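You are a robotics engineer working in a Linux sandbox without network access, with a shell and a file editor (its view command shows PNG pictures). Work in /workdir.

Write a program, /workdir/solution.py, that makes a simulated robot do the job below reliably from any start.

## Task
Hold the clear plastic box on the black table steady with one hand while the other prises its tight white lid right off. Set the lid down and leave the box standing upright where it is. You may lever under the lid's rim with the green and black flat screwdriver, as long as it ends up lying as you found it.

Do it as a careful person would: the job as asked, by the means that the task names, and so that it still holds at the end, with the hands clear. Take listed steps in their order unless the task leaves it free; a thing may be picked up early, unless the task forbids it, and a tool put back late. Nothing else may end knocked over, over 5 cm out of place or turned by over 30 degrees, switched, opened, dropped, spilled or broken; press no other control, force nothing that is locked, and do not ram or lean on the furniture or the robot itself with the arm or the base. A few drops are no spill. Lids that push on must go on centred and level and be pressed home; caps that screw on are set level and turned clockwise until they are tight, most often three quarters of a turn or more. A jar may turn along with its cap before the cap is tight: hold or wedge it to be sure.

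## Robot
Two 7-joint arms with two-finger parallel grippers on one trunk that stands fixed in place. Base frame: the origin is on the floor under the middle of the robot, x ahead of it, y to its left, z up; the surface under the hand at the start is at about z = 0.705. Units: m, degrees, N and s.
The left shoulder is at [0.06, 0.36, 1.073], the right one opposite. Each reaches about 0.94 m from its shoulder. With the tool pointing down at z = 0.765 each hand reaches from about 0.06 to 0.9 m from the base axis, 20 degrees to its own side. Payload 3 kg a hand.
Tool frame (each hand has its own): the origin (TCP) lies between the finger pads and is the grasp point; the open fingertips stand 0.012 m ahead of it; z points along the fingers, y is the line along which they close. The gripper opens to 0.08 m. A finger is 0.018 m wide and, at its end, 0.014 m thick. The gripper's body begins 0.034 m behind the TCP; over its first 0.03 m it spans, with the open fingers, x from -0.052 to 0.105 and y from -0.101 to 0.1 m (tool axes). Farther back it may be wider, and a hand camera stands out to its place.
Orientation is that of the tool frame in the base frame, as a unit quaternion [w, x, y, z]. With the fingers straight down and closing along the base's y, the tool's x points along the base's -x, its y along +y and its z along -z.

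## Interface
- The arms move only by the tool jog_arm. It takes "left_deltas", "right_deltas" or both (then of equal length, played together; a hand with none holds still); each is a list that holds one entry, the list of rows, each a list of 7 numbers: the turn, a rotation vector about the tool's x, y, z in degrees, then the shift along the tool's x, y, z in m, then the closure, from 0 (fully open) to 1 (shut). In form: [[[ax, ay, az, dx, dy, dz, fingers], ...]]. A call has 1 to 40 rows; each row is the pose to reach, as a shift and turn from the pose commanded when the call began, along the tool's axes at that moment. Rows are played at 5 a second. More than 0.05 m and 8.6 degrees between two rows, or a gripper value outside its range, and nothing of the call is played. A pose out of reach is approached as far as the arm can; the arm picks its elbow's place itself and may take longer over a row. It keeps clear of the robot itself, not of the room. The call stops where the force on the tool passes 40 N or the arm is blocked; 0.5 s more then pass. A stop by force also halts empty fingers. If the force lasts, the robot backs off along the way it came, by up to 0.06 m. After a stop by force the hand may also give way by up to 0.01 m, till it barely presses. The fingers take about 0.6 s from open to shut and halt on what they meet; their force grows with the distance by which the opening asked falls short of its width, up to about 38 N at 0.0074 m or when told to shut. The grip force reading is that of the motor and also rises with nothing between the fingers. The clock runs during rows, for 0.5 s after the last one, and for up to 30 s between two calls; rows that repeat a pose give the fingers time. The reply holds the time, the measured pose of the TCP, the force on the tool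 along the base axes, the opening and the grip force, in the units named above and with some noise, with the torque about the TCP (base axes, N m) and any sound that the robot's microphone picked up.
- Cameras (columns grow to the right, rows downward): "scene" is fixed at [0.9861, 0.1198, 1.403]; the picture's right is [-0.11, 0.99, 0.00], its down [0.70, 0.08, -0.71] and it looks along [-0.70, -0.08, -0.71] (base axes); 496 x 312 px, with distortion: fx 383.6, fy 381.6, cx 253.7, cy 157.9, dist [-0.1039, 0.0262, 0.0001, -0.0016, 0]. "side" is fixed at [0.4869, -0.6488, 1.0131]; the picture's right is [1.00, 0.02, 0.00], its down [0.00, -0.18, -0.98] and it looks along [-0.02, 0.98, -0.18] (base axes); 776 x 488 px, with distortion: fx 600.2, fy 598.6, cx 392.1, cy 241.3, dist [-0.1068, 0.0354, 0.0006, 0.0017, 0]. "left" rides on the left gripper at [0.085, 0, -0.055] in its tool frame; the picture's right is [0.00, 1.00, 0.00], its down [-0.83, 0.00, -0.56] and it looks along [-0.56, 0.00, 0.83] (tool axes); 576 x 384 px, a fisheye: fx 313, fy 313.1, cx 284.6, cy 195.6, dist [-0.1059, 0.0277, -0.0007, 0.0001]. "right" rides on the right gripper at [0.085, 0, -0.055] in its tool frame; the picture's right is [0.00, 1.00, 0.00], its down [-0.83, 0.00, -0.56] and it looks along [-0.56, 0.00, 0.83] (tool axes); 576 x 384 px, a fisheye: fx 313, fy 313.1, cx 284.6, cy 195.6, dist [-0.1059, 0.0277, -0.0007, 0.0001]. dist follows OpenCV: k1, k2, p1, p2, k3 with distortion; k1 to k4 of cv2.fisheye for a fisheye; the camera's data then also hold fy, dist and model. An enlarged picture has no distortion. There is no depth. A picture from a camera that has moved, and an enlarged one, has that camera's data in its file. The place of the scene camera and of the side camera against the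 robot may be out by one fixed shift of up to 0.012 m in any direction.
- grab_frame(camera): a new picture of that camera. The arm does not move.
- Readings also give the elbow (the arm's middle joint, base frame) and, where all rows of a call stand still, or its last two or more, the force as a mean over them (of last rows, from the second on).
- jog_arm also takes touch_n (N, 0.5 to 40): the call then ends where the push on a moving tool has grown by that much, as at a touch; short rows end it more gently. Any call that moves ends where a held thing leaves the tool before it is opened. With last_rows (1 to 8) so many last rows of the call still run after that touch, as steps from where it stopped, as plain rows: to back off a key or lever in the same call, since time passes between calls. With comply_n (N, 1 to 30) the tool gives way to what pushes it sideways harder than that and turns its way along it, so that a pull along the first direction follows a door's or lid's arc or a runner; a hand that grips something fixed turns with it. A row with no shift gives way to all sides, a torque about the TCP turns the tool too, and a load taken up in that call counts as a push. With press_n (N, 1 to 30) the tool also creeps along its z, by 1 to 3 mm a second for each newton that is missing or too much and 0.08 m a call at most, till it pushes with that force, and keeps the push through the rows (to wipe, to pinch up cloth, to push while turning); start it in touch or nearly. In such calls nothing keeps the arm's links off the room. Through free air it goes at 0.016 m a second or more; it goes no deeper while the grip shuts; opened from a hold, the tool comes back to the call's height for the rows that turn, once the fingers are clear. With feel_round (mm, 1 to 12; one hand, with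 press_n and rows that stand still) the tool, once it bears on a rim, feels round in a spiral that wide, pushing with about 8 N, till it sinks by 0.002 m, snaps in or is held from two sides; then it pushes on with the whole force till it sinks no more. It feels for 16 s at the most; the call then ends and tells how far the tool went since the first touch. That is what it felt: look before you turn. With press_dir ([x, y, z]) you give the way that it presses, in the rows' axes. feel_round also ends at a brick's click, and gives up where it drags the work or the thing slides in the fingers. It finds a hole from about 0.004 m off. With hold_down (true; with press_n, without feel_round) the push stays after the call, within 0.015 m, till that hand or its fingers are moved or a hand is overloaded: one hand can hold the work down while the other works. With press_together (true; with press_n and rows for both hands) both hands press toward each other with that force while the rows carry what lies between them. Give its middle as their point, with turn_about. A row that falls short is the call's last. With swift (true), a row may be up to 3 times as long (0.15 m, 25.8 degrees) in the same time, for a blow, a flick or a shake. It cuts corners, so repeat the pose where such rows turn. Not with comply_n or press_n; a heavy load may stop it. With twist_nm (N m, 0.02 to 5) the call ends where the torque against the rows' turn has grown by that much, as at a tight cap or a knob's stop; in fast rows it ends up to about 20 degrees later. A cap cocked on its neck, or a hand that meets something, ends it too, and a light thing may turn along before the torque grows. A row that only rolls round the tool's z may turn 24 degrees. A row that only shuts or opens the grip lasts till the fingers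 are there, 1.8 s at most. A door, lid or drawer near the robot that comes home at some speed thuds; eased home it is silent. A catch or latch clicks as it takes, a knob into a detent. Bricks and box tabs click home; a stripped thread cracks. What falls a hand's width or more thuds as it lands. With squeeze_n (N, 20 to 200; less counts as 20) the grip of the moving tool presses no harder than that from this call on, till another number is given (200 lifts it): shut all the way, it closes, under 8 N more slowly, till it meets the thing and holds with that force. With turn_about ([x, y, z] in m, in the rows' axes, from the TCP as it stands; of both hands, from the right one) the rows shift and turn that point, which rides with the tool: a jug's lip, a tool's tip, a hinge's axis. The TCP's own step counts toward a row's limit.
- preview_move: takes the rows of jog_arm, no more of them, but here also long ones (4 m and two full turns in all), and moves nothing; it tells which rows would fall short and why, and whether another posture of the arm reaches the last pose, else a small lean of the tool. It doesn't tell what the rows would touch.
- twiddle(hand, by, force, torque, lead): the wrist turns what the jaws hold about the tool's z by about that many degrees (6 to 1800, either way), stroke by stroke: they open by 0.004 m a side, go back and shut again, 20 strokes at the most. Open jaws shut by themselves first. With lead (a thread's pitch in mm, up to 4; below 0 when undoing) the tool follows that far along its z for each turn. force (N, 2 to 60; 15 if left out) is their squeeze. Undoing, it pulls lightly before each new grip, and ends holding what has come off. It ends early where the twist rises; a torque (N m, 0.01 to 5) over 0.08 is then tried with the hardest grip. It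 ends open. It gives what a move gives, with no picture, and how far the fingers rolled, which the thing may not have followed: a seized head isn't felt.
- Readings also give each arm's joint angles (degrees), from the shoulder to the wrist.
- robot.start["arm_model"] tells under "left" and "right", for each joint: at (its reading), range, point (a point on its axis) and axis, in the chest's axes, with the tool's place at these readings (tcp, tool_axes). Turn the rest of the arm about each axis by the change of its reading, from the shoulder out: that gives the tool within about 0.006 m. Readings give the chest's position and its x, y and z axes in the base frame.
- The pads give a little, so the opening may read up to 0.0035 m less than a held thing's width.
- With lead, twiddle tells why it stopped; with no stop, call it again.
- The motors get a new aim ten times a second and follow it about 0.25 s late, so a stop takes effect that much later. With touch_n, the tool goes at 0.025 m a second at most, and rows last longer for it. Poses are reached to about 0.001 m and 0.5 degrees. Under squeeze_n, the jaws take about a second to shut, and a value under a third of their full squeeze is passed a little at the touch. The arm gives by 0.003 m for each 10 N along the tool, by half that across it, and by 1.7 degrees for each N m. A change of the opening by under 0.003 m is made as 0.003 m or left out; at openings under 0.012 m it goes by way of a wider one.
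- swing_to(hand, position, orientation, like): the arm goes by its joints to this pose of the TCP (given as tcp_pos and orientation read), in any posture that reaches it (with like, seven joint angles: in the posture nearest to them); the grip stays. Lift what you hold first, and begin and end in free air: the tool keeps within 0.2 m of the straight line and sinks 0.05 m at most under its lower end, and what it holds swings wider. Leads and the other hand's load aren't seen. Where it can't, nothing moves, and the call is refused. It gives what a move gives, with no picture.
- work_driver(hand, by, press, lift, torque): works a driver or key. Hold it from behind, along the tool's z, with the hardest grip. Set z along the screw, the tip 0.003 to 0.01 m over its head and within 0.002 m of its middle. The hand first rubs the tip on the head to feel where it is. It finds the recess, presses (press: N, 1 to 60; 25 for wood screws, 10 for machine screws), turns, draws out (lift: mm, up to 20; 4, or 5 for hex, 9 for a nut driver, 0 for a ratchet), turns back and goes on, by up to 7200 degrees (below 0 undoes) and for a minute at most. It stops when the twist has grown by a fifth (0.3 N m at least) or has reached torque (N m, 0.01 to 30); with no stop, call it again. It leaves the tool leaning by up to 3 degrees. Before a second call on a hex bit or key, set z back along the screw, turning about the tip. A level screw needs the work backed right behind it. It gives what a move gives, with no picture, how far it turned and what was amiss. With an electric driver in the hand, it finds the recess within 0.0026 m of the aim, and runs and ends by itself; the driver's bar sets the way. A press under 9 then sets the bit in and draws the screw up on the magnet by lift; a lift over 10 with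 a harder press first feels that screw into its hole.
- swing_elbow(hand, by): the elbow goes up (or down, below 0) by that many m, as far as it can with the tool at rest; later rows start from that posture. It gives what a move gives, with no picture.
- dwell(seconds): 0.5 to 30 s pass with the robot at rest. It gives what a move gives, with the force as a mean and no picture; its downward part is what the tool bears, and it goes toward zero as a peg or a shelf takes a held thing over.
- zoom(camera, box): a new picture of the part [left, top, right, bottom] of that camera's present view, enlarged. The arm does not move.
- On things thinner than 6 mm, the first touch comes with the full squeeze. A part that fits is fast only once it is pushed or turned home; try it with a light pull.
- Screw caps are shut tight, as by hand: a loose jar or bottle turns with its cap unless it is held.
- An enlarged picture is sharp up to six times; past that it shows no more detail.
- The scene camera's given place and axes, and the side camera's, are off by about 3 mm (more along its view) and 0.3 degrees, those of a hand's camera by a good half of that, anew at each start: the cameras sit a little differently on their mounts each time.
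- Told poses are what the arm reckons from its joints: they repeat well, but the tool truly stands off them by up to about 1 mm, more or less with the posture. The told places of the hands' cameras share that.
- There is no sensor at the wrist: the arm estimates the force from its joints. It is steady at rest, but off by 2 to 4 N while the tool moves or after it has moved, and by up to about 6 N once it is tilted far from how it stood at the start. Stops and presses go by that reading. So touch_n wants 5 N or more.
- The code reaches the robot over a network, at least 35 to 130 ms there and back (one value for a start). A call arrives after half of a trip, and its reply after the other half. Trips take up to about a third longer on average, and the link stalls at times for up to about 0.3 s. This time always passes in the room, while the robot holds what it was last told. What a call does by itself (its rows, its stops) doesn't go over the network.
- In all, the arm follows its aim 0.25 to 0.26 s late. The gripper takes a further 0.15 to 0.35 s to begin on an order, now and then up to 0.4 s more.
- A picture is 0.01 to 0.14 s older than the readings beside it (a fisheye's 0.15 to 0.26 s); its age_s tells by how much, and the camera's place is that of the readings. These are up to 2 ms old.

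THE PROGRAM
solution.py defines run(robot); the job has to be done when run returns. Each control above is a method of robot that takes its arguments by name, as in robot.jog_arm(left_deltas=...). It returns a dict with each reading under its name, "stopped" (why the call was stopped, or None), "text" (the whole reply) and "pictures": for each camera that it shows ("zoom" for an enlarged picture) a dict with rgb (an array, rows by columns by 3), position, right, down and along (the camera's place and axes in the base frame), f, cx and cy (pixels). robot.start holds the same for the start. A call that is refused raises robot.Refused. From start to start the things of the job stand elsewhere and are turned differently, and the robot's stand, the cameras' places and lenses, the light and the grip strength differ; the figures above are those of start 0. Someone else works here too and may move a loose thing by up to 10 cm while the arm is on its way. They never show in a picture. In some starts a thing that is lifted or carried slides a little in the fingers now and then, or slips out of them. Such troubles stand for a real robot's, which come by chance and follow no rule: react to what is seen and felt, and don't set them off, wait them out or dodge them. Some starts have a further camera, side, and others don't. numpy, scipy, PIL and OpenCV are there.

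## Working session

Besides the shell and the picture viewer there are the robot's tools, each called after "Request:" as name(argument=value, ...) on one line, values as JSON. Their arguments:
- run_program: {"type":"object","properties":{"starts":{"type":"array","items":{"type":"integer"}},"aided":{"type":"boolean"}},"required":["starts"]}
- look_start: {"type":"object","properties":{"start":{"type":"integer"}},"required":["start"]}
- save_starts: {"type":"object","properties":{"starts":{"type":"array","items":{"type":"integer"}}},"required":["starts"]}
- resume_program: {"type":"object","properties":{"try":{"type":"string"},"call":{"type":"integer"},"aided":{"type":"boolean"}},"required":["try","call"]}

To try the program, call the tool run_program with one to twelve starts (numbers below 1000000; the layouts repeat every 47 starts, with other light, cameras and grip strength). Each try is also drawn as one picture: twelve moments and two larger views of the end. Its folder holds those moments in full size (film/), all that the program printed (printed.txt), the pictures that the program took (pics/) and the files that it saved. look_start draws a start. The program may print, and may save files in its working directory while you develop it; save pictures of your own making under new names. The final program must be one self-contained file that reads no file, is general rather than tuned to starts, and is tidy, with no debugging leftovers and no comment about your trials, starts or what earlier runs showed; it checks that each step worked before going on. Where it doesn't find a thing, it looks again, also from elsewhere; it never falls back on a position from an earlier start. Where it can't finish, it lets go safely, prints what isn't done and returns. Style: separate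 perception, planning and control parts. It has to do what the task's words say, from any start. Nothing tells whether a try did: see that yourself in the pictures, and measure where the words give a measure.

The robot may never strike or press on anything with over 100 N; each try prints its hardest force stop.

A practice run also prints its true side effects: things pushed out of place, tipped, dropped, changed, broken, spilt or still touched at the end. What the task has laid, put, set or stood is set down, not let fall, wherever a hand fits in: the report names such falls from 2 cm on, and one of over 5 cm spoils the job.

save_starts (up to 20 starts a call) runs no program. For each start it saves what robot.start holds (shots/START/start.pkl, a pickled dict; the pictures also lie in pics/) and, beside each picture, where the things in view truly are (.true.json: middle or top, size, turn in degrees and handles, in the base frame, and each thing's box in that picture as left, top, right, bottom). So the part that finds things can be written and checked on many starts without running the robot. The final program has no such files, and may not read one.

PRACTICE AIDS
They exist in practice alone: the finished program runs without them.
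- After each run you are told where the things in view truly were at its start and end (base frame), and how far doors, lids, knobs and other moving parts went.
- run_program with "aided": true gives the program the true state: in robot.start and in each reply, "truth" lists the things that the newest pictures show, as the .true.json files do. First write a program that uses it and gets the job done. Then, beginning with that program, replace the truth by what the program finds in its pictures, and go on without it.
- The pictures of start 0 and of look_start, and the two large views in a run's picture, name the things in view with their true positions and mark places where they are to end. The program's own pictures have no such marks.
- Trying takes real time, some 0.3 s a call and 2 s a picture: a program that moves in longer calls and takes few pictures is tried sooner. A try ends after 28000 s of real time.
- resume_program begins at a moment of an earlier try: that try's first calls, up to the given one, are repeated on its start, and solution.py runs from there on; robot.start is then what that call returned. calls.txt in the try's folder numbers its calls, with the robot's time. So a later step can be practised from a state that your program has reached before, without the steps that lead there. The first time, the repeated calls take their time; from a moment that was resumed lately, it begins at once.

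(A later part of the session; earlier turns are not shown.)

```bash
cd /workdir && cmp solution.py dev/main.py && wc -l solution.py && cat solution.py
```

```text
694 solution.py
"""Hold the clear box steady, prise its white lid off and set the lid down.

The left hand grips the near end of the box, under the lid. The right hand hooks one
fingertip under the lid's skirt, close to that grip, and lifts until the lid pops. It then
pinches the lid's rim and carries the lid to a free spot on the table.

Lengths are in metres and angles in radians. The lid's frame lies in the middle of its top,
with x along its length, away from the robot, and z up. A state is (x, y, z, yaw, pitch, roll).
"""
from dataclasses import dataclass

import cv2
import numpy as np
from scipy import ndimage
from scipy.optimize import least_squares
from scipy.spatial.transform import Rotation


# ------------------------------------------------------------------ geometry

@dataclass(frozen=True)
class Pose:
    at: np.ndarray
    axes: np.ndarray

    def world(self, points):
        return self.at + np.asarray(points, float) @ self.axes.T

    def local(self, points):
        return (np.asarray(points, float) - self.at) @ self.axes

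    def child(self, at, axes):
        return Pose(self.world(at), self.axes @ axes)

    def shifted(self, shift):
        return Pose(self.at + shift, self.axes)

    def turn_to(self, other):
        """The rotation vector, in this frame's axes, that leads to the other's axes."""
        return Rotation.from_matrix(self.axes.T @ other.axes).as_rotvec()


@dataclass(frozen=True)
class Shape:
    """A rounded rectangle, with its side profile as (inset, depth under the top) pairs."""
    half: tuple
    corner: float
    profile: tuple

    def distance(self, x, y):
        """Signed distance from the outline, seen from above."""
        dx, dy = np.abs(x) - self.half[0] + self.corner, np.abs(y) - self.half[1] + self.corner
        outside = np.hypot(np.maximum(dx, 0), np.maximum(dy, 0))
        return outside + np.minimum(np.maximum(dx, dy), 0) - self.corner

    def shell(self):
        """Points on the outer surface."""
        arcs = []
        for inset, depth in self.profile:
            for quarter, (sx, sy) in enumerate([(1, 1), (-1, 1), (-1, -1), (1, -1)]):
                angle = np.pi / 2 * (quarter + np.linspace(0, 1, 7))
                arcs.append(np.column_stack([
                    sx * (self.half[0] - self.corner) + (self.corner - inset) * np.cos(angle),
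                    sy * (self.half[1] - self.corner) + (self.corner - inset) * np.sin(angle),
                    np.full(angle.size, -depth)]))
        return np.vstack(arcs)


def axes_from(z, x):
    """Axes with this z, and with x as near to the given one as possible."""
    z = np.asarray(z, float) / np.linalg.norm(z)
    y = np.cross(z, x)
    y /= np.linalg.norm(y)
    return np.column_stack([np.cross(y, z), y, z])


def pose_of(state):
    return Pose(np.array(state[:3]), Rotation.from_euler("ZYX", state[3:]).as_matrix())


def facing_away(state):
    """The same lid, described with its x pointing away from the robot."""
    pose = pose_of(state)
    axes = pose.axes if pose.axes[0, 0] >= 0 else pose.axes * [-1, -1, 1]
    return np.r_[pose.at, Rotation.from_matrix(axes).as_euler("ZYX")]


def agree(one, other, shift, turn):
    """Whether two states lie within this level shift and this yaw of each other."""
    return np.linalg.norm(one[:2] - other[:2]) < shift and abs(np.sin(one[3] - other[3])) < turn


TABLE_HEIGHT = 0.705
LID = Shape((0.085, 0.0485), 0.030, ((0.0, 0.020), (0.0, 0.003), (0.002, 0.0005)))
BOX = Shape((0.081, 0.045), 0.026, ((0.0, 0.0), (0.0, 0.003), (0.013, 0.061)))
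SEATED_TOP = 0.068      # the lid's top above the table when it is on the box
RESTING_TOP = 0.027     # the same when it stands on the table on its end flaps
BOX_TOP = 0.061
UP = np.array([0.0, 0.0, 1.0])


# ---------------------------------------------------------------- perception

SEARCH_X, SEARCH_Y, MAP_STEP = (0.25, 1.0), (-0.5, 0.55), 0.004
OUTLINE_POINTS = 140
FLAT, UPRIGHT, ANY_POSE = [0, 1, 3], [0, 1, 2, 3], [0, 1, 2, 3, 4, 5]
AGAINST_TABLE, AGAINST_BOX = (0.0, 0.3), (0.35, 0.7)     # brightness bands, from the ground (0) to white (1)
STATE_SCALE = np.array([0.001, 0.001, 0.001, 0.01, 0.01, 0.01])
TIP_FACE, TIP_INNER, TIP_OUTER, TIP_END = 0.009, 0.049, 0.0533, 0.009   # white strip of an open finger


def project(picture, points):
    """Pixels of base-frame points, and whether each lies inside the picture."""
    axes = np.array([picture["right"], picture["down"], picture["along"]], float)
    local = (np.asarray(points, float) - picture["position"]) @ axes.T
    depth = np.maximum(local[..., 2], 1e-6)
    x, y = local[..., 0] / depth, local[..., 1] / depth
    radius = np.maximum(np.hypot(x, y), 1e-9)
    k = picture["dist"]
    if picture["model"] == "fisheye":
        t = np.arctan(radius)
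        scale = t * (1 + k[0] * t**2 + k[1] * t**4 + k[2] * t**6 + k[3] * t**8) / radius
        x, y, seen = x * scale, y * scale, t < 1.1
    else:
        r2 = np.minimum(radius, 2.0) ** 2
        scale = 1 + k[0] * r2 + k[1] * r2**2 + k[4] * r2**3
        x, y = (x * scale + 2 * k[2] * x * y + k[3] * (r2 + 2 * x * x),
                y * scale + 2 * k[3] * x * y + k[2] * (r2 + 2 * y * y))
        seen = radius < 1.3
    u, v = picture["cx"] + picture["f"] * x, picture["cy"] + picture["fy"] * y
    rows, columns = picture["rgb"].shape[:2]
    seen &= (local[..., 2] > 0.005) & (u > 2) & (u < columns - 3) & (v > 2) & (v < rows - 3)
    return np.stack([u, v], -1), seen


def sample(image, pixels):
    """Bilinear values of a one-channel image at an array of pixels."""
    return ndimage.map_coordinates(image, [pixels[..., 1], pixels[..., 0]], order=1, mode="nearest")


def brightness(picture):
    return cv2.GaussianBlur(picture["rgb"].astype(np.float32).mean(2), (0, 0), 0.7)


def camera_offset(picture, tool):
    """How far a hand camera sits from its told place, in tool axes, judged by the open fingers.

    Returns None unless the white fingertips stand out against a dark ground.
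    """
    y, z = np.meshgrid(np.linspace(TIP_INNER - 0.0015, TIP_OUTER + 0.0015, 15),
                       np.linspace(TIP_END - 0.010, TIP_END + 0.0015, 24))
    y, z = y.ravel(), z.ravel()
    white = np.tile((y > TIP_INNER) & (y < TIP_OUTER) & (z < TIP_END), 2)
    points = np.column_stack([np.full(white.size, TIP_FACE), np.r_[-y, y], np.r_[z, z]])
    gray, best = brightness(picture), np.zeros(3)
    grid = np.mgrid[-1:1:9j, -1:1:9j, -1:1:9j].reshape(3, -1).T
    for span in (0.006, 0.002, 0.0006):
        shifts = best + span * grid
        values = sample(gray, project(picture, tool.world(points - shifts[:, None]))[0])
        strip, ground = values[:, white].mean(1), values[:, ~white].mean(1)
        chosen = np.argmax(strip - ground)
        best = shifts[chosen]
    return best if strip[chosen] > 1.9 * ground[chosen] else None


def silhouette(shape, picture, pose):
    """Evenly spaced points, in the shape's frame, along its outline as this camera sees it."""
    shell = shape.shell()
    eye = pose.local(picture["position"])
    rays = (shell - eye) @ axes_from(-eye, [1.0, 0.3, 0.01])
    flat = rays[:, :2] / np.maximum(rays[:, 2:], 1e-3)
    loop = shell[cv2.convexHull(flat.astype(np.float32), returnPoints=False)[:, 0]]
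    loop = np.vstack([loop, loop[:1]])
    run = np.r_[0, np.cumsum(np.linalg.norm(np.diff(loop, axis=0), axis=1))]
    at = np.linspace(0, run[-1], OUTLINE_POINTS, endpoint=False)
    return np.column_stack([np.interp(at, run, loop[:, i]) for i in range(3)])


def find_edges(shape, picture, gray, pose, reach, band):
    """Edges within reach of the expected outline that step down through a band of brightness.

    Returns the matched points of the shape, their edge pixels, the outward normals
    and the metres per pixel.
    """
    points = silhouette(shape, picture, pose)
    world = pose.world(points)
    pixels, seen = project(picture, world)
    tangent = np.roll(pixels, -1, 0) - np.roll(pixels, 1, 0)
    normal = tangent[:, ::-1] * [1, -1] / np.maximum(np.linalg.norm(tangent, axis=1), 1e-9)[:, None]
    if np.sum(normal * (pixels - project(picture, pose.at)[0]), axis=1)[seen].sum() < 0:
        normal = -normal
    seen &= (np.abs(points[:, 0]) < shape.half[0] - 0.003) | (points[:, 2] > -0.008)     # not at the end flaps
    points, pixels, normal = points[seen], pixels[seen], normal[seen]
    metres = np.linalg.norm(world[seen] - picture["position"], axis=1) / picture["f"]
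    if not seen.any():
        return points, pixels, normal, metres
    offset = np.maximum(reach / metres, 3.0)[:, None] * np.linspace(-1, 1, 61)
    line = pixels[:, None] + offset[..., None] * normal[:, None]
    inner, outer = sample(gray, line - 1.5 * normal[:, None]), sample(gray, line + 1.5 * normal[:, None])
    ground, white = np.median(outer[:, -1]), np.percentile(inner, 90)
    limits = ground + np.array(band) * max(white - ground, 30)
    step = np.clip(inner, *limits) - np.clip(outer, *limits)
    best = np.argmax(step, axis=1)
    drop = (inner - outer) * (np.abs(offset - np.take_along_axis(offset, best[:, None], 1)) < 2.5)
    weight = np.maximum(drop - 0.6 * drop.max(1, keepdims=True), 0)
    edge = pixels + normal * ((weight * offset).sum(1) / np.maximum(weight.sum(1), 1e-9))[:, None]
    good = (step.max(1) > 0.25 * np.ptp(limits)) & (drop.max(1) > 10) & (best > 0) & (best < 60)
    return points[good], edge[good], normal[good], metres[good]


def fit_outline(shape, pictures, state, free, reach=0.012, band=AGAINST_TABLE):
    """Fit the free entries of a state to the shape's outline in the pictures.

    Returns the state and the mean share of the outline that edges confirm.
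    """
    state = np.array(state, float)
    grays = [brightness(picture) for picture in pictures]

    def with_values(values):
        trial = state.copy()
        trial[free] = values
        return trial

    def misses(trial):
        pose = pose_of(trial)
        return np.concatenate([
            np.sum((project(picture, pose.world(points))[0] - edge) * normal, axis=1) * metres
            for picture, (points, edge, normal, metres) in zip(pictures, matches)])

    for width in reach * np.array([1.0, 1.0, 0.6, 0.4, 0.25, 0.25]):
        matches = [find_edges(shape, picture, gray, pose_of(state), width, band)
                   for picture, gray in zip(pictures, grays)]
        if sum(len(match[0]) for match in matches) < 25:
            return state, 0.0
        fit = least_squares(lambda values: np.r_[misses(with_values(values)) * 1000, values - state[free]],
                            state[free], loss="cauchy", f_scale=max(width * 200, 0.6),
                            x_scale=STATE_SCALE[free], max_nfev=15)
        state = with_values(fit.x)
    tolerance = np.maximum(0.0015, 1.2 * np.concatenate([match[3] for match in matches]))
    return facing_away(state), np.sum(np.abs(misses(state)) < tolerance) / (OUTLINE_POINTS * len(pictures))


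def lid_candidates(picture, height, count=3):
    """Level states at which an even, bright patch of the lid's shape has a dark surround."""
    x, y = np.meshgrid(np.arange(*SEARCH_X, MAP_STEP), np.arange(*SEARCH_Y, MAP_STEP), indexing="ij")
    pixels, seen = project(picture, np.dstack([x, y, np.full(x.shape, height)]))
    seen = seen.astype(np.float32)
    level = sample(brightness(picture), pixels) * seen
    kx, ky = np.meshgrid(*[np.arange(-32, 33) * MAP_STEP] * 2, indexing="ij")

    def mean(image, region):
        return cv2.filter2D(image, -1, (region / region.sum()).astype(np.float32), borderType=cv2.BORDER_CONSTANT)

    yaws, scores = np.radians(np.arange(-90, 90, 10)), []
    for yaw in yaws:
        distance = LID.distance(kx * np.cos(yaw) + ky * np.sin(yaw), ky * np.cos(yaw) - kx * np.sin(yaw))
        inside, ring = distance < -0.004, (distance > 0.006) & (distance < 0.03)
        inside_seen, ring_seen = np.maximum(mean(seen, inside), 1e-3), np.maximum(mean(seen, ring), 1e-3)
        bright = mean(level, inside) / inside_seen
        spread = np.sqrt(np.maximum(mean(level**2, inside) / inside_seen - bright**2, 0))
        contrast = (bright - spread - mean(level, ring) / ring_seen) / (bright + 30)
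        scores.append(contrast * inside_seen * (ring_seen > 0.4))
    score, turn = np.max(scores, axis=0), np.argmax(scores, axis=0)
    found = []
    while len(found) < count and score.max() > 0.15:
        at = np.unravel_index(np.argmax(score), score.shape)
        found.append(np.array([x[at], y[at], height, yaws[turn[at]], 0.0, 0.0]))
        score[np.hypot(x - x[at], y - y[at]) < 0.06] = 0
    return found


def is_plain(picture, state):
    """Whether the top at this state is evenly bright, as the lid's is."""
    x, y = np.meshgrid(np.linspace(-0.06, 0.06, 25), np.linspace(-0.03, 0.03, 13))
    values = sample(brightness(picture), project(picture, pose_of(state).world(np.dstack([x, y, 0 * x])))[0])
    return np.percentile(values, 8) > 0.7 * np.percentile(values, 92)


def rank_lids(pictures):
    """Distinct places where a seated lid may be, those that most cameras agree on first."""
    views = [[fit_outline(LID, [picture], state, FLAT)
              for state in lid_candidates(picture, TABLE_HEIGHT + SEATED_TOP)] for picture in pictures]

    def support(fit):
        return fit[1] + sum(max([share for state, share in view if agree(state, fit[0], 0.04, 0.3)], default=0)
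                            for view in views)

    ranked = []
    for state, share in sorted((fit for view in views for fit in view), key=support, reverse=True):
        if share > 0.35 and not any(agree(state, other, 0.05, 2.0) for other in ranked):
            ranked.append(state)
    return ranked


def measure_seated_lid(picture):
    """The state of the lid on the box in a near picture, or None."""
    height = TABLE_HEIGHT + SEATED_TOP
    fits = [fit_outline(LID, [picture], state, UPRIGHT) for state in lid_candidates(picture, height)]
    fits = [(state, share) for state, share in fits
            if share > 0.68 and abs(state[2] - height) < 0.015 and is_plain(picture, state)]
    return max(fits, key=lambda fit: fit[1])[0] if fits else None


def measure_loose_lid(pictures, table):
    """The state of the lid, lying level or leaning, in pictures from different places, or None."""
    fits = [fit_outline(LID, pictures, state + [0, 0, 0, 0, 0, roll], ANY_POSE, reach=0.02, band=AGAINST_BOX)
            for top, rolls in ((SEATED_TOP, [0.0, 0.3]), (RESTING_TOP, [0.0]), (0.05, [-0.6, 0.6]))
            for state in lid_candidates(pictures[0], table + top, count=2) for roll in rolls]
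    fits = [(state, share) for state, share in fits
            if share > 0.45 and -0.012 < pose_of(state).world(LID.shell())[:, 2].min() - table < BOX_TOP + 0.012]
    return max(fits, key=lambda fit: fit[1])[0] if fits else None


def clutter(picture, places):
    """For each pose of the lid's footprint on the table, the share that is not bare, dark table."""
    image = cv2.medianBlur(np.ascontiguousarray(picture["rgb"].max(2)), 7).astype(np.float32)
< truncated lines 319-353 >
..., -0.14), (0.012, -0.22), (-0.03, -0.22)]


def holder_pose(box, place):
    return box.child(place, HOLD_AXES)


def grip_pose(box, roll):
    """The grip, rolled so that the finger on the prised side sits lower and holds that side down."""
    return box.child(GRIP, Rotation.from_rotvec([roll, 0, 0]).as_matrix() @ HOLD_AXES)


def hook_pose(box, place):
    return box.child(place - HOOK_AXES @ HOOK_TIP, HOOK_AXES)


def choose_rim(lid, box):
    """A lid that leans over the box is taken by its high rim, which keeps the tilted hand off the table."""
    left, right = (box.local(lid.world((*rim, 0)))[2] for rim in (LEFT_RIM, RIGHT_RIM))
    return LEFT_RIM if left > max(right + 0.01, BOX_TOP - SEATED_TOP) else RIGHT_RIM


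def pinch_pose(lid, rim, above):
    return lid.child((*rim, PINCH_HEIGHT + above), PINCH_AXES)


def choose_spot(box, picture):
    """The pose in which the lid is to rest: the nearest free spot beside the box."""
    places = [box.child((x, y, -SEATED_TOP), np.eye(3)) for x, y in SPOTS]
    return places[np.argmin(np.maximum(clutter(picture, places), 0.015))].shifted(RESTING_TOP * UP)


def straight_path(start, goals, step, turn_step=np.radians(8)):
    """Evenly spaced poses from the start through each goal."""
    path = []
    for goal in goals:
        shift, turn = goal.at - start.at, start.turn_to(goal)
        count = int(max(1, np.ceil(np.linalg.norm(shift) / step), np.ceil(np.linalg.norm(turn) / turn_step)))
        path += [Pose(start.at + shift * part, start.axes @ Rotation.from_rotvec(turn * part).as_matrix())
                 for part in np.arange(1, count + 1) / count]
        start = goal
    return path


# ------------------------------------------------------------------- control

FULL_OPENING = 0.08
ROWS_PER_CALL = 40
BOX_WIDTHS, RIM_WIDTHS = (0.0745, 0.0793), (0.007, 0.016)
PRISE_STEP, PRISE_STEPS, PRISE_FORCE = 0.002, 12, 28.0
HOLD_DOWN = 0.003       # offsets the give of the holding arm under the pull on the lid


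class Failure(Exception):
    """A step of the job could not be done."""


class Rig:
    """The robot's hands and cameras, in base-frame terms."""

    def __init__(self, robot):
        self.robot = robot
        self.reading = robot.start
        self.cameras = list(robot.start["pictures"])
        self.opening = {"left": FULL_OPENING, "right": FULL_OPENING}
        self.camera_offsets = {}

    def pose(self, hand):
        w, x, y, z = self.reading[f"{hand}_orientation"]
        return Pose(np.array(self.reading[f"{hand}_tcp_pos"]), Rotation.from_quat([x, y, z, w]).as_matrix())

    def force(self, hand):
        return np.array(self.reading[f"{hand}_ft_force"])

    def holds(self, hand, widths):
        return self.opening[hand] == 0 and widths[0] < self.reading[f"{hand}_gripper_width"] < widths[1]

    def is_at(self, hand, goal):
        pose = self.pose(hand)
        return np.linalg.norm(goal.at - pose.at) < 0.006 and np.linalg.norm(pose.turn_to(goal)) < 0.06

    def look(self, camera):
        """A new picture; a hand camera's place is corrected by how it sees its own fingers."""
        picture = self.robot.grab_frame(camera=camera)["pictures"][camera]
        if camera not in self.opening:
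            return picture
        tool = self.pose(camera)
        if camera not in self.camera_offsets and self.opening[camera] == FULL_OPENING:
            offset = camera_offset(picture, tool)
            if offset is not None:
                self.camera_offsets[camera] = offset
        return dict(picture, position=picture["position"] + tool.axes @ self.camera_offsets.get(camera, np.zeros(3)))

    def play(self, hand, path, **options):
        """Play poses as rows from where the tool stands. Returns whether they ran to their end."""
        start, closure = self.pose(hand), 1 - self.opening[hand] / FULL_OPENING
        rows = [np.r_[np.degrees(start.turn_to(pose)), start.local(pose.at), closure].tolist() for pose in path]
        self.reading = self.robot.jog_arm(**{f"{hand}_deltas": [rows]}, **options)
        return not self.reading["stopped"]

    def move(self, hand, *goals, step=0.035, **options):
        """Go straight through the goals. Returns whether the last one was reached."""
        path = straight_path(self.pose(hand), goals, step)
        return all(self.play(hand, path[first:first + ROWS_PER_CALL], **options)
                   for first in range(0, len(path), ROWS_PER_CALL)) and self.is_at(hand, goals[-1])

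    def shift(self, hand, shift, **options):
        return self.move(hand, self.pose(hand).shifted(shift), **options)

    def swing(self, hand, goal):
        """Go through free air into the hand's working posture. Returns whether that worked."""
        x, y, z, w = Rotation.from_matrix(goal.axes).as_quat().tolist()
        try:
            self.reading = self.robot.swing_to(hand=hand, position=goal.at.tolist(), orientation=[w, x, y, z],
                                               like=POSTURES[hand])
        except self.robot.Refused:
            return False
        return self.is_at(hand, goal)

    def travel(self, hand, goal):
        return self.swing(hand, goal) or self.move(hand, goal)

    def set_jaws(self, hand, opening):
        self.opening[hand] = opening
        self.play(hand, [self.pose(hand)] * 2)


class Job:
    """The steps of the job, each with its checks and retries."""

    def __init__(self, robot):
        self.rig = Rig(robot)
        self.box = None     # the frame of the lid as it sits on the held box
        self.spot = None    # the frame in which the lid is to rest
        self.rim = RIGHT_RIM

    def run(self):
        self.hold_box()
        self.remove_lid()
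        self.clear_hands()
        self.check_result()

    def surveys(self, pictures):
        """Sets of pictures to search: the given ones, then new ones from other places."""
        yield pictures
        for place in SURVEY_PLACES:
            self.rig.travel("left", Pose(np.array(place), HOLD_AXES))
            yield [self.rig.look(camera) for camera in self.rig.cameras]

    def overlook(self, state):
        """Bring the left camera over the box, following it if it has moved. Returns the state or None."""
        rig = self.rig
        for _ in range(4):
            crowding = rig.pose("right").at[1] - (state[1] - 0.28)
            if crowding > 0:
                rig.shift("right", np.array([0.0, -crowding, 0.0]))
            if not rig.travel("left", holder_pose(pose_of(state), OVERLOOK)):
                return None
            picture = rig.look("left")
            seen = measure_seated_lid(picture)
            if seen is None:
                return None
            if agree(seen, state, 0.03, 0.15):
                self.spot = choose_spot(pose_of(seen), picture)
                return seen
            state = seen
        return None

    def find_box(self, pictures):
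        for survey in self.surveys(pictures):
            for guess in rank_lids(survey)[:2]:
                state = self.overlook(guess)
                if state is not None:
                    return state
        raise Failure("the lidded box was not found within reach")

    def grip_box(self, state):
        """Slide the open left hand over the box's near end and shut it. Returns whether it holds."""
        rig = self.rig
        self.box = pose_of(state)
        if not rig.move("left", holder_pose(self.box, BEHIND), touch_n=10):
            return False
        seen, share = fit_outline(LID, [rig.look("left")], state, UPRIGHT, reach=0.008)
        if share < 0.35 or not agree(seen, state, 0.008, 0.05):
            return False
        self.box = pose_of(seen)
        if not (rig.move("left", holder_pose(self.box, AT_CORNERS), step=0.01)
                and rig.move("left", holder_pose(self.box, PALM_ON_LID), step=0.005)
                and rig.move("left", grip_pose(self.box, HOLD_ROLL))):
            return False
        rig.set_jaws("left", 0.0)
        held, share = fit_outline(LID, [rig.look("left")], seen, UPRIGHT, reach=0.008)
        if not rig.holds("left", BOX_WIDTHS) or share < 0.35 or not agree(held, seen, 0.007, 0.07):
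            return False
        self.box = pose_of(held)
        return True

    def hold_box(self):
        pictures = list(self.rig.reading["pictures"].values())
        for _ in range(4):
            if self.grip_box(self.find_box(pictures)):
                return
            self.withdraw_left()
            pictures = [self.rig.look("left")]
        raise Failure("the box could not be gripped")

    def prise(self):
        """Lift the lid's skirt with a fingertip. Returns whether the lid was heard or felt to let go."""
        rig = self.rig
        rig.opening["right"] = FULL_OPENING
        popped = False
        if (rig.move("right", hook_pose(self.box, HOOK_ABOVE), hook_pose(self.box, HOOK_BESIDE))
                and rig.move("right", hook_pose(self.box, HOOK_UNDER), step=0.005)):
            rig.shift("left", -HOLD_DOWN * UP)
            idle, peak, steps = rig.force("right")[2], 0.0, 0
            while not popped and steps < PRISE_STEPS and peak < PRISE_FORCE and not rig.reading["stopped"]:
                rig.shift("right", PRISE_STEP * UP)
                steps += 1
                load = idle - rig.force("right")[2]
                popped = bool(rig.reading.get("heard")) or load < peak - 5
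                peak = max(peak, load)
            rig.shift("right", -steps * PRISE_STEP * UP, step=0.004)
            rig.shift("left", HOLD_DOWN * UP)
        rig.move("right", hook_pose(self.box, HOOK_BESIDE), hook_pose(self.box, HOOK_ABOVE))
        return popped

    def loosen_lid(self):
        rig = self.rig
        for extra_roll in np.radians([1, 2, 2]):
            if self.prise() and rig.holds("left", BOX_WIDTHS):
                return
            rig.set_jaws("left", FULL_OPENING)
            rig.move("left", grip_pose(self.box, HOLD_ROLL + extra_roll))
            rig.set_jaws("left", 0.0)
            if not rig.holds("left", BOX_WIDTHS):
                raise Failure("the box slipped out of the holding hand")
        raise Failure("the lid did not come loose")

    def pinch(self, lid):
        """Feel for the lid's sunken floor and shut on its rim. Returns whether the rim is held."""
        rig = self.rig
        rig.opening["right"], self.rim = PINCH_OPENING, choose_rim(lid, self.box)
        if not (rig.move("right", pinch_pose(lid, self.rim, 0.05))
                and rig.move("right", pinch_pose(lid, self.rim, 0.016), step=0.005, touch_n=8)):
            return False
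        rig.move("right", pinch_pose(lid, self.rim, -0.009), step=0.0008, touch_n=5)
        rig.set_jaws("right", 0.0)
        return rig.holds("right", RIM_WIDTHS)

    def carry(self):
        """Lift the pinched lid just clear and bring it over the spot. Returns whether it got there."""
        rig = self.rig
        if not (rig.shift("right", CLEARING_LIFT * UP, step=0.003, touch_n=10) and rig.holds("right", RIM_WIDTHS)):
            return False
        heights = max(self.height_over_spot(), 0.015), 0.01
        return rig.move("right", *[pinch_pose(self.spot, self.rim, height) for height in heights], step=0.015)

    def height_over_spot(self):
        return self.rig.pose("right").at[2] - self.spot.at[2] - PINCH_HEIGHT

    def lower(self):
        """Lower the pinched lid until it rests on something. Returns whether it is still held."""
        rig = self.rig
        if rig.holds("right", RIM_WIDTHS):
            rig.shift("right", -(self.height_over_spot() + 0.008) * UP, step=0.001, touch_n=5)
        return rig.holds("right", RIM_WIDTHS)

    def locate_lid(self):
        """Look for the loose lid from two places with the right camera."""
        rig = self.rig
        for height in (0.15, 0.22):
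            pictures = []
            for y in (-0.04, -0.16):
                rig.move("right", self.box.child((0.05, y, height), PINCH_AXES))
                pictures.append(rig.look("right"))
            state = measure_loose_lid(pictures, self.box.at[2] - SEATED_TOP)
            if state is not None:
                return pose_of(state)
        raise Failure("the lid slipped away and was not found again")

    def remove_lid(self):
        rig = self.rig
        if not rig.travel("right", pinch_pose(self.box, RIGHT_RIM, 0.09)):
            raise Failure("the right hand cannot reach the lid")
        self.loosen_lid()
        lid = self.box
        for _ in range(6):
            carried = self.pinch(lid) and self.carry()
            held = self.lower()
            self.withdraw_right()
            if carried and held:
                return
            lid = self.locate_lid()
            if held and np.linalg.norm(lid.at - self.box.at) < 0.006:     # it resisted the lift
                self.prise()
        raise Failure("the lid could not be carried to the table")

    def withdraw_right(self):
        """Let go, back away along the fingers and rise."""
        rig = self.rig
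        rig.set_jaws("right", max(rig.opening["right"], PINCH_OPENING))
        tool = rig.pose("right")
        back = tool.shifted(-0.03 * tool.axes[:, 2])
        rig.move("right", back, back.shifted(max(self.box.at[2] + 0.14 - back.at[2], 0) * UP))
        rig.set_jaws("right", FULL_OPENING)

    def withdraw_left(self):
        """Open the left hand, draw it back level and raise it."""
        rig = self.rig
        rig.set_jaws("left", FULL_OPENING)
        x, y, z = self.box.local(rig.pose("left").at)
        if x > BEHIND[0] + 0.005:
            rig.move("left", holder_pose(self.box, (x, y, z)), holder_pose(self.box, (BEHIND[0], y, z)), step=0.01)
        rig.move("left", holder_pose(self.box, OVERLOOK))

    def clear_hands(self):
        if self.box is None:
            return
        if self.rig.pose("right").at[2] < self.box.at[2] + 0.12:
            self.lower()
            self.withdraw_right()
        self.withdraw_left()

    def check_result(self):
        pictures = [self.rig.look(hand) for hand in ("left", "right")]
        yaw = np.arctan2(self.box.axes[1, 0], self.box.axes[0, 0])
        expected = {"box is not seen upright in its place": (BOX, self.box.at + (BOX_TOP - SEATED_TOP) * UP),
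                    "lid is not seen lying on the table": (LID, self.spot.at)}
        for complaint, (shape, place) in expected.items():
            if all(fit_outline(shape, [picture], np.r_[place, yaw, 0, 0], FLAT)[1] < 0.4 for picture in pictures):
                raise Failure(f"the {complaint}")


def run(robot):
    job = Job(robot)
    try:
        job.run()
        print("Done: the lid lies on the table and the box stands open in its place.")
    except (Failure, robot.Refused) as reason:
        print(f"Not done: {reason}.")
        try:
            job.clear_hands()
        except robot.Refused as refusal:
            print(f"The hands could not be drawn clear: {refusal}.")
```

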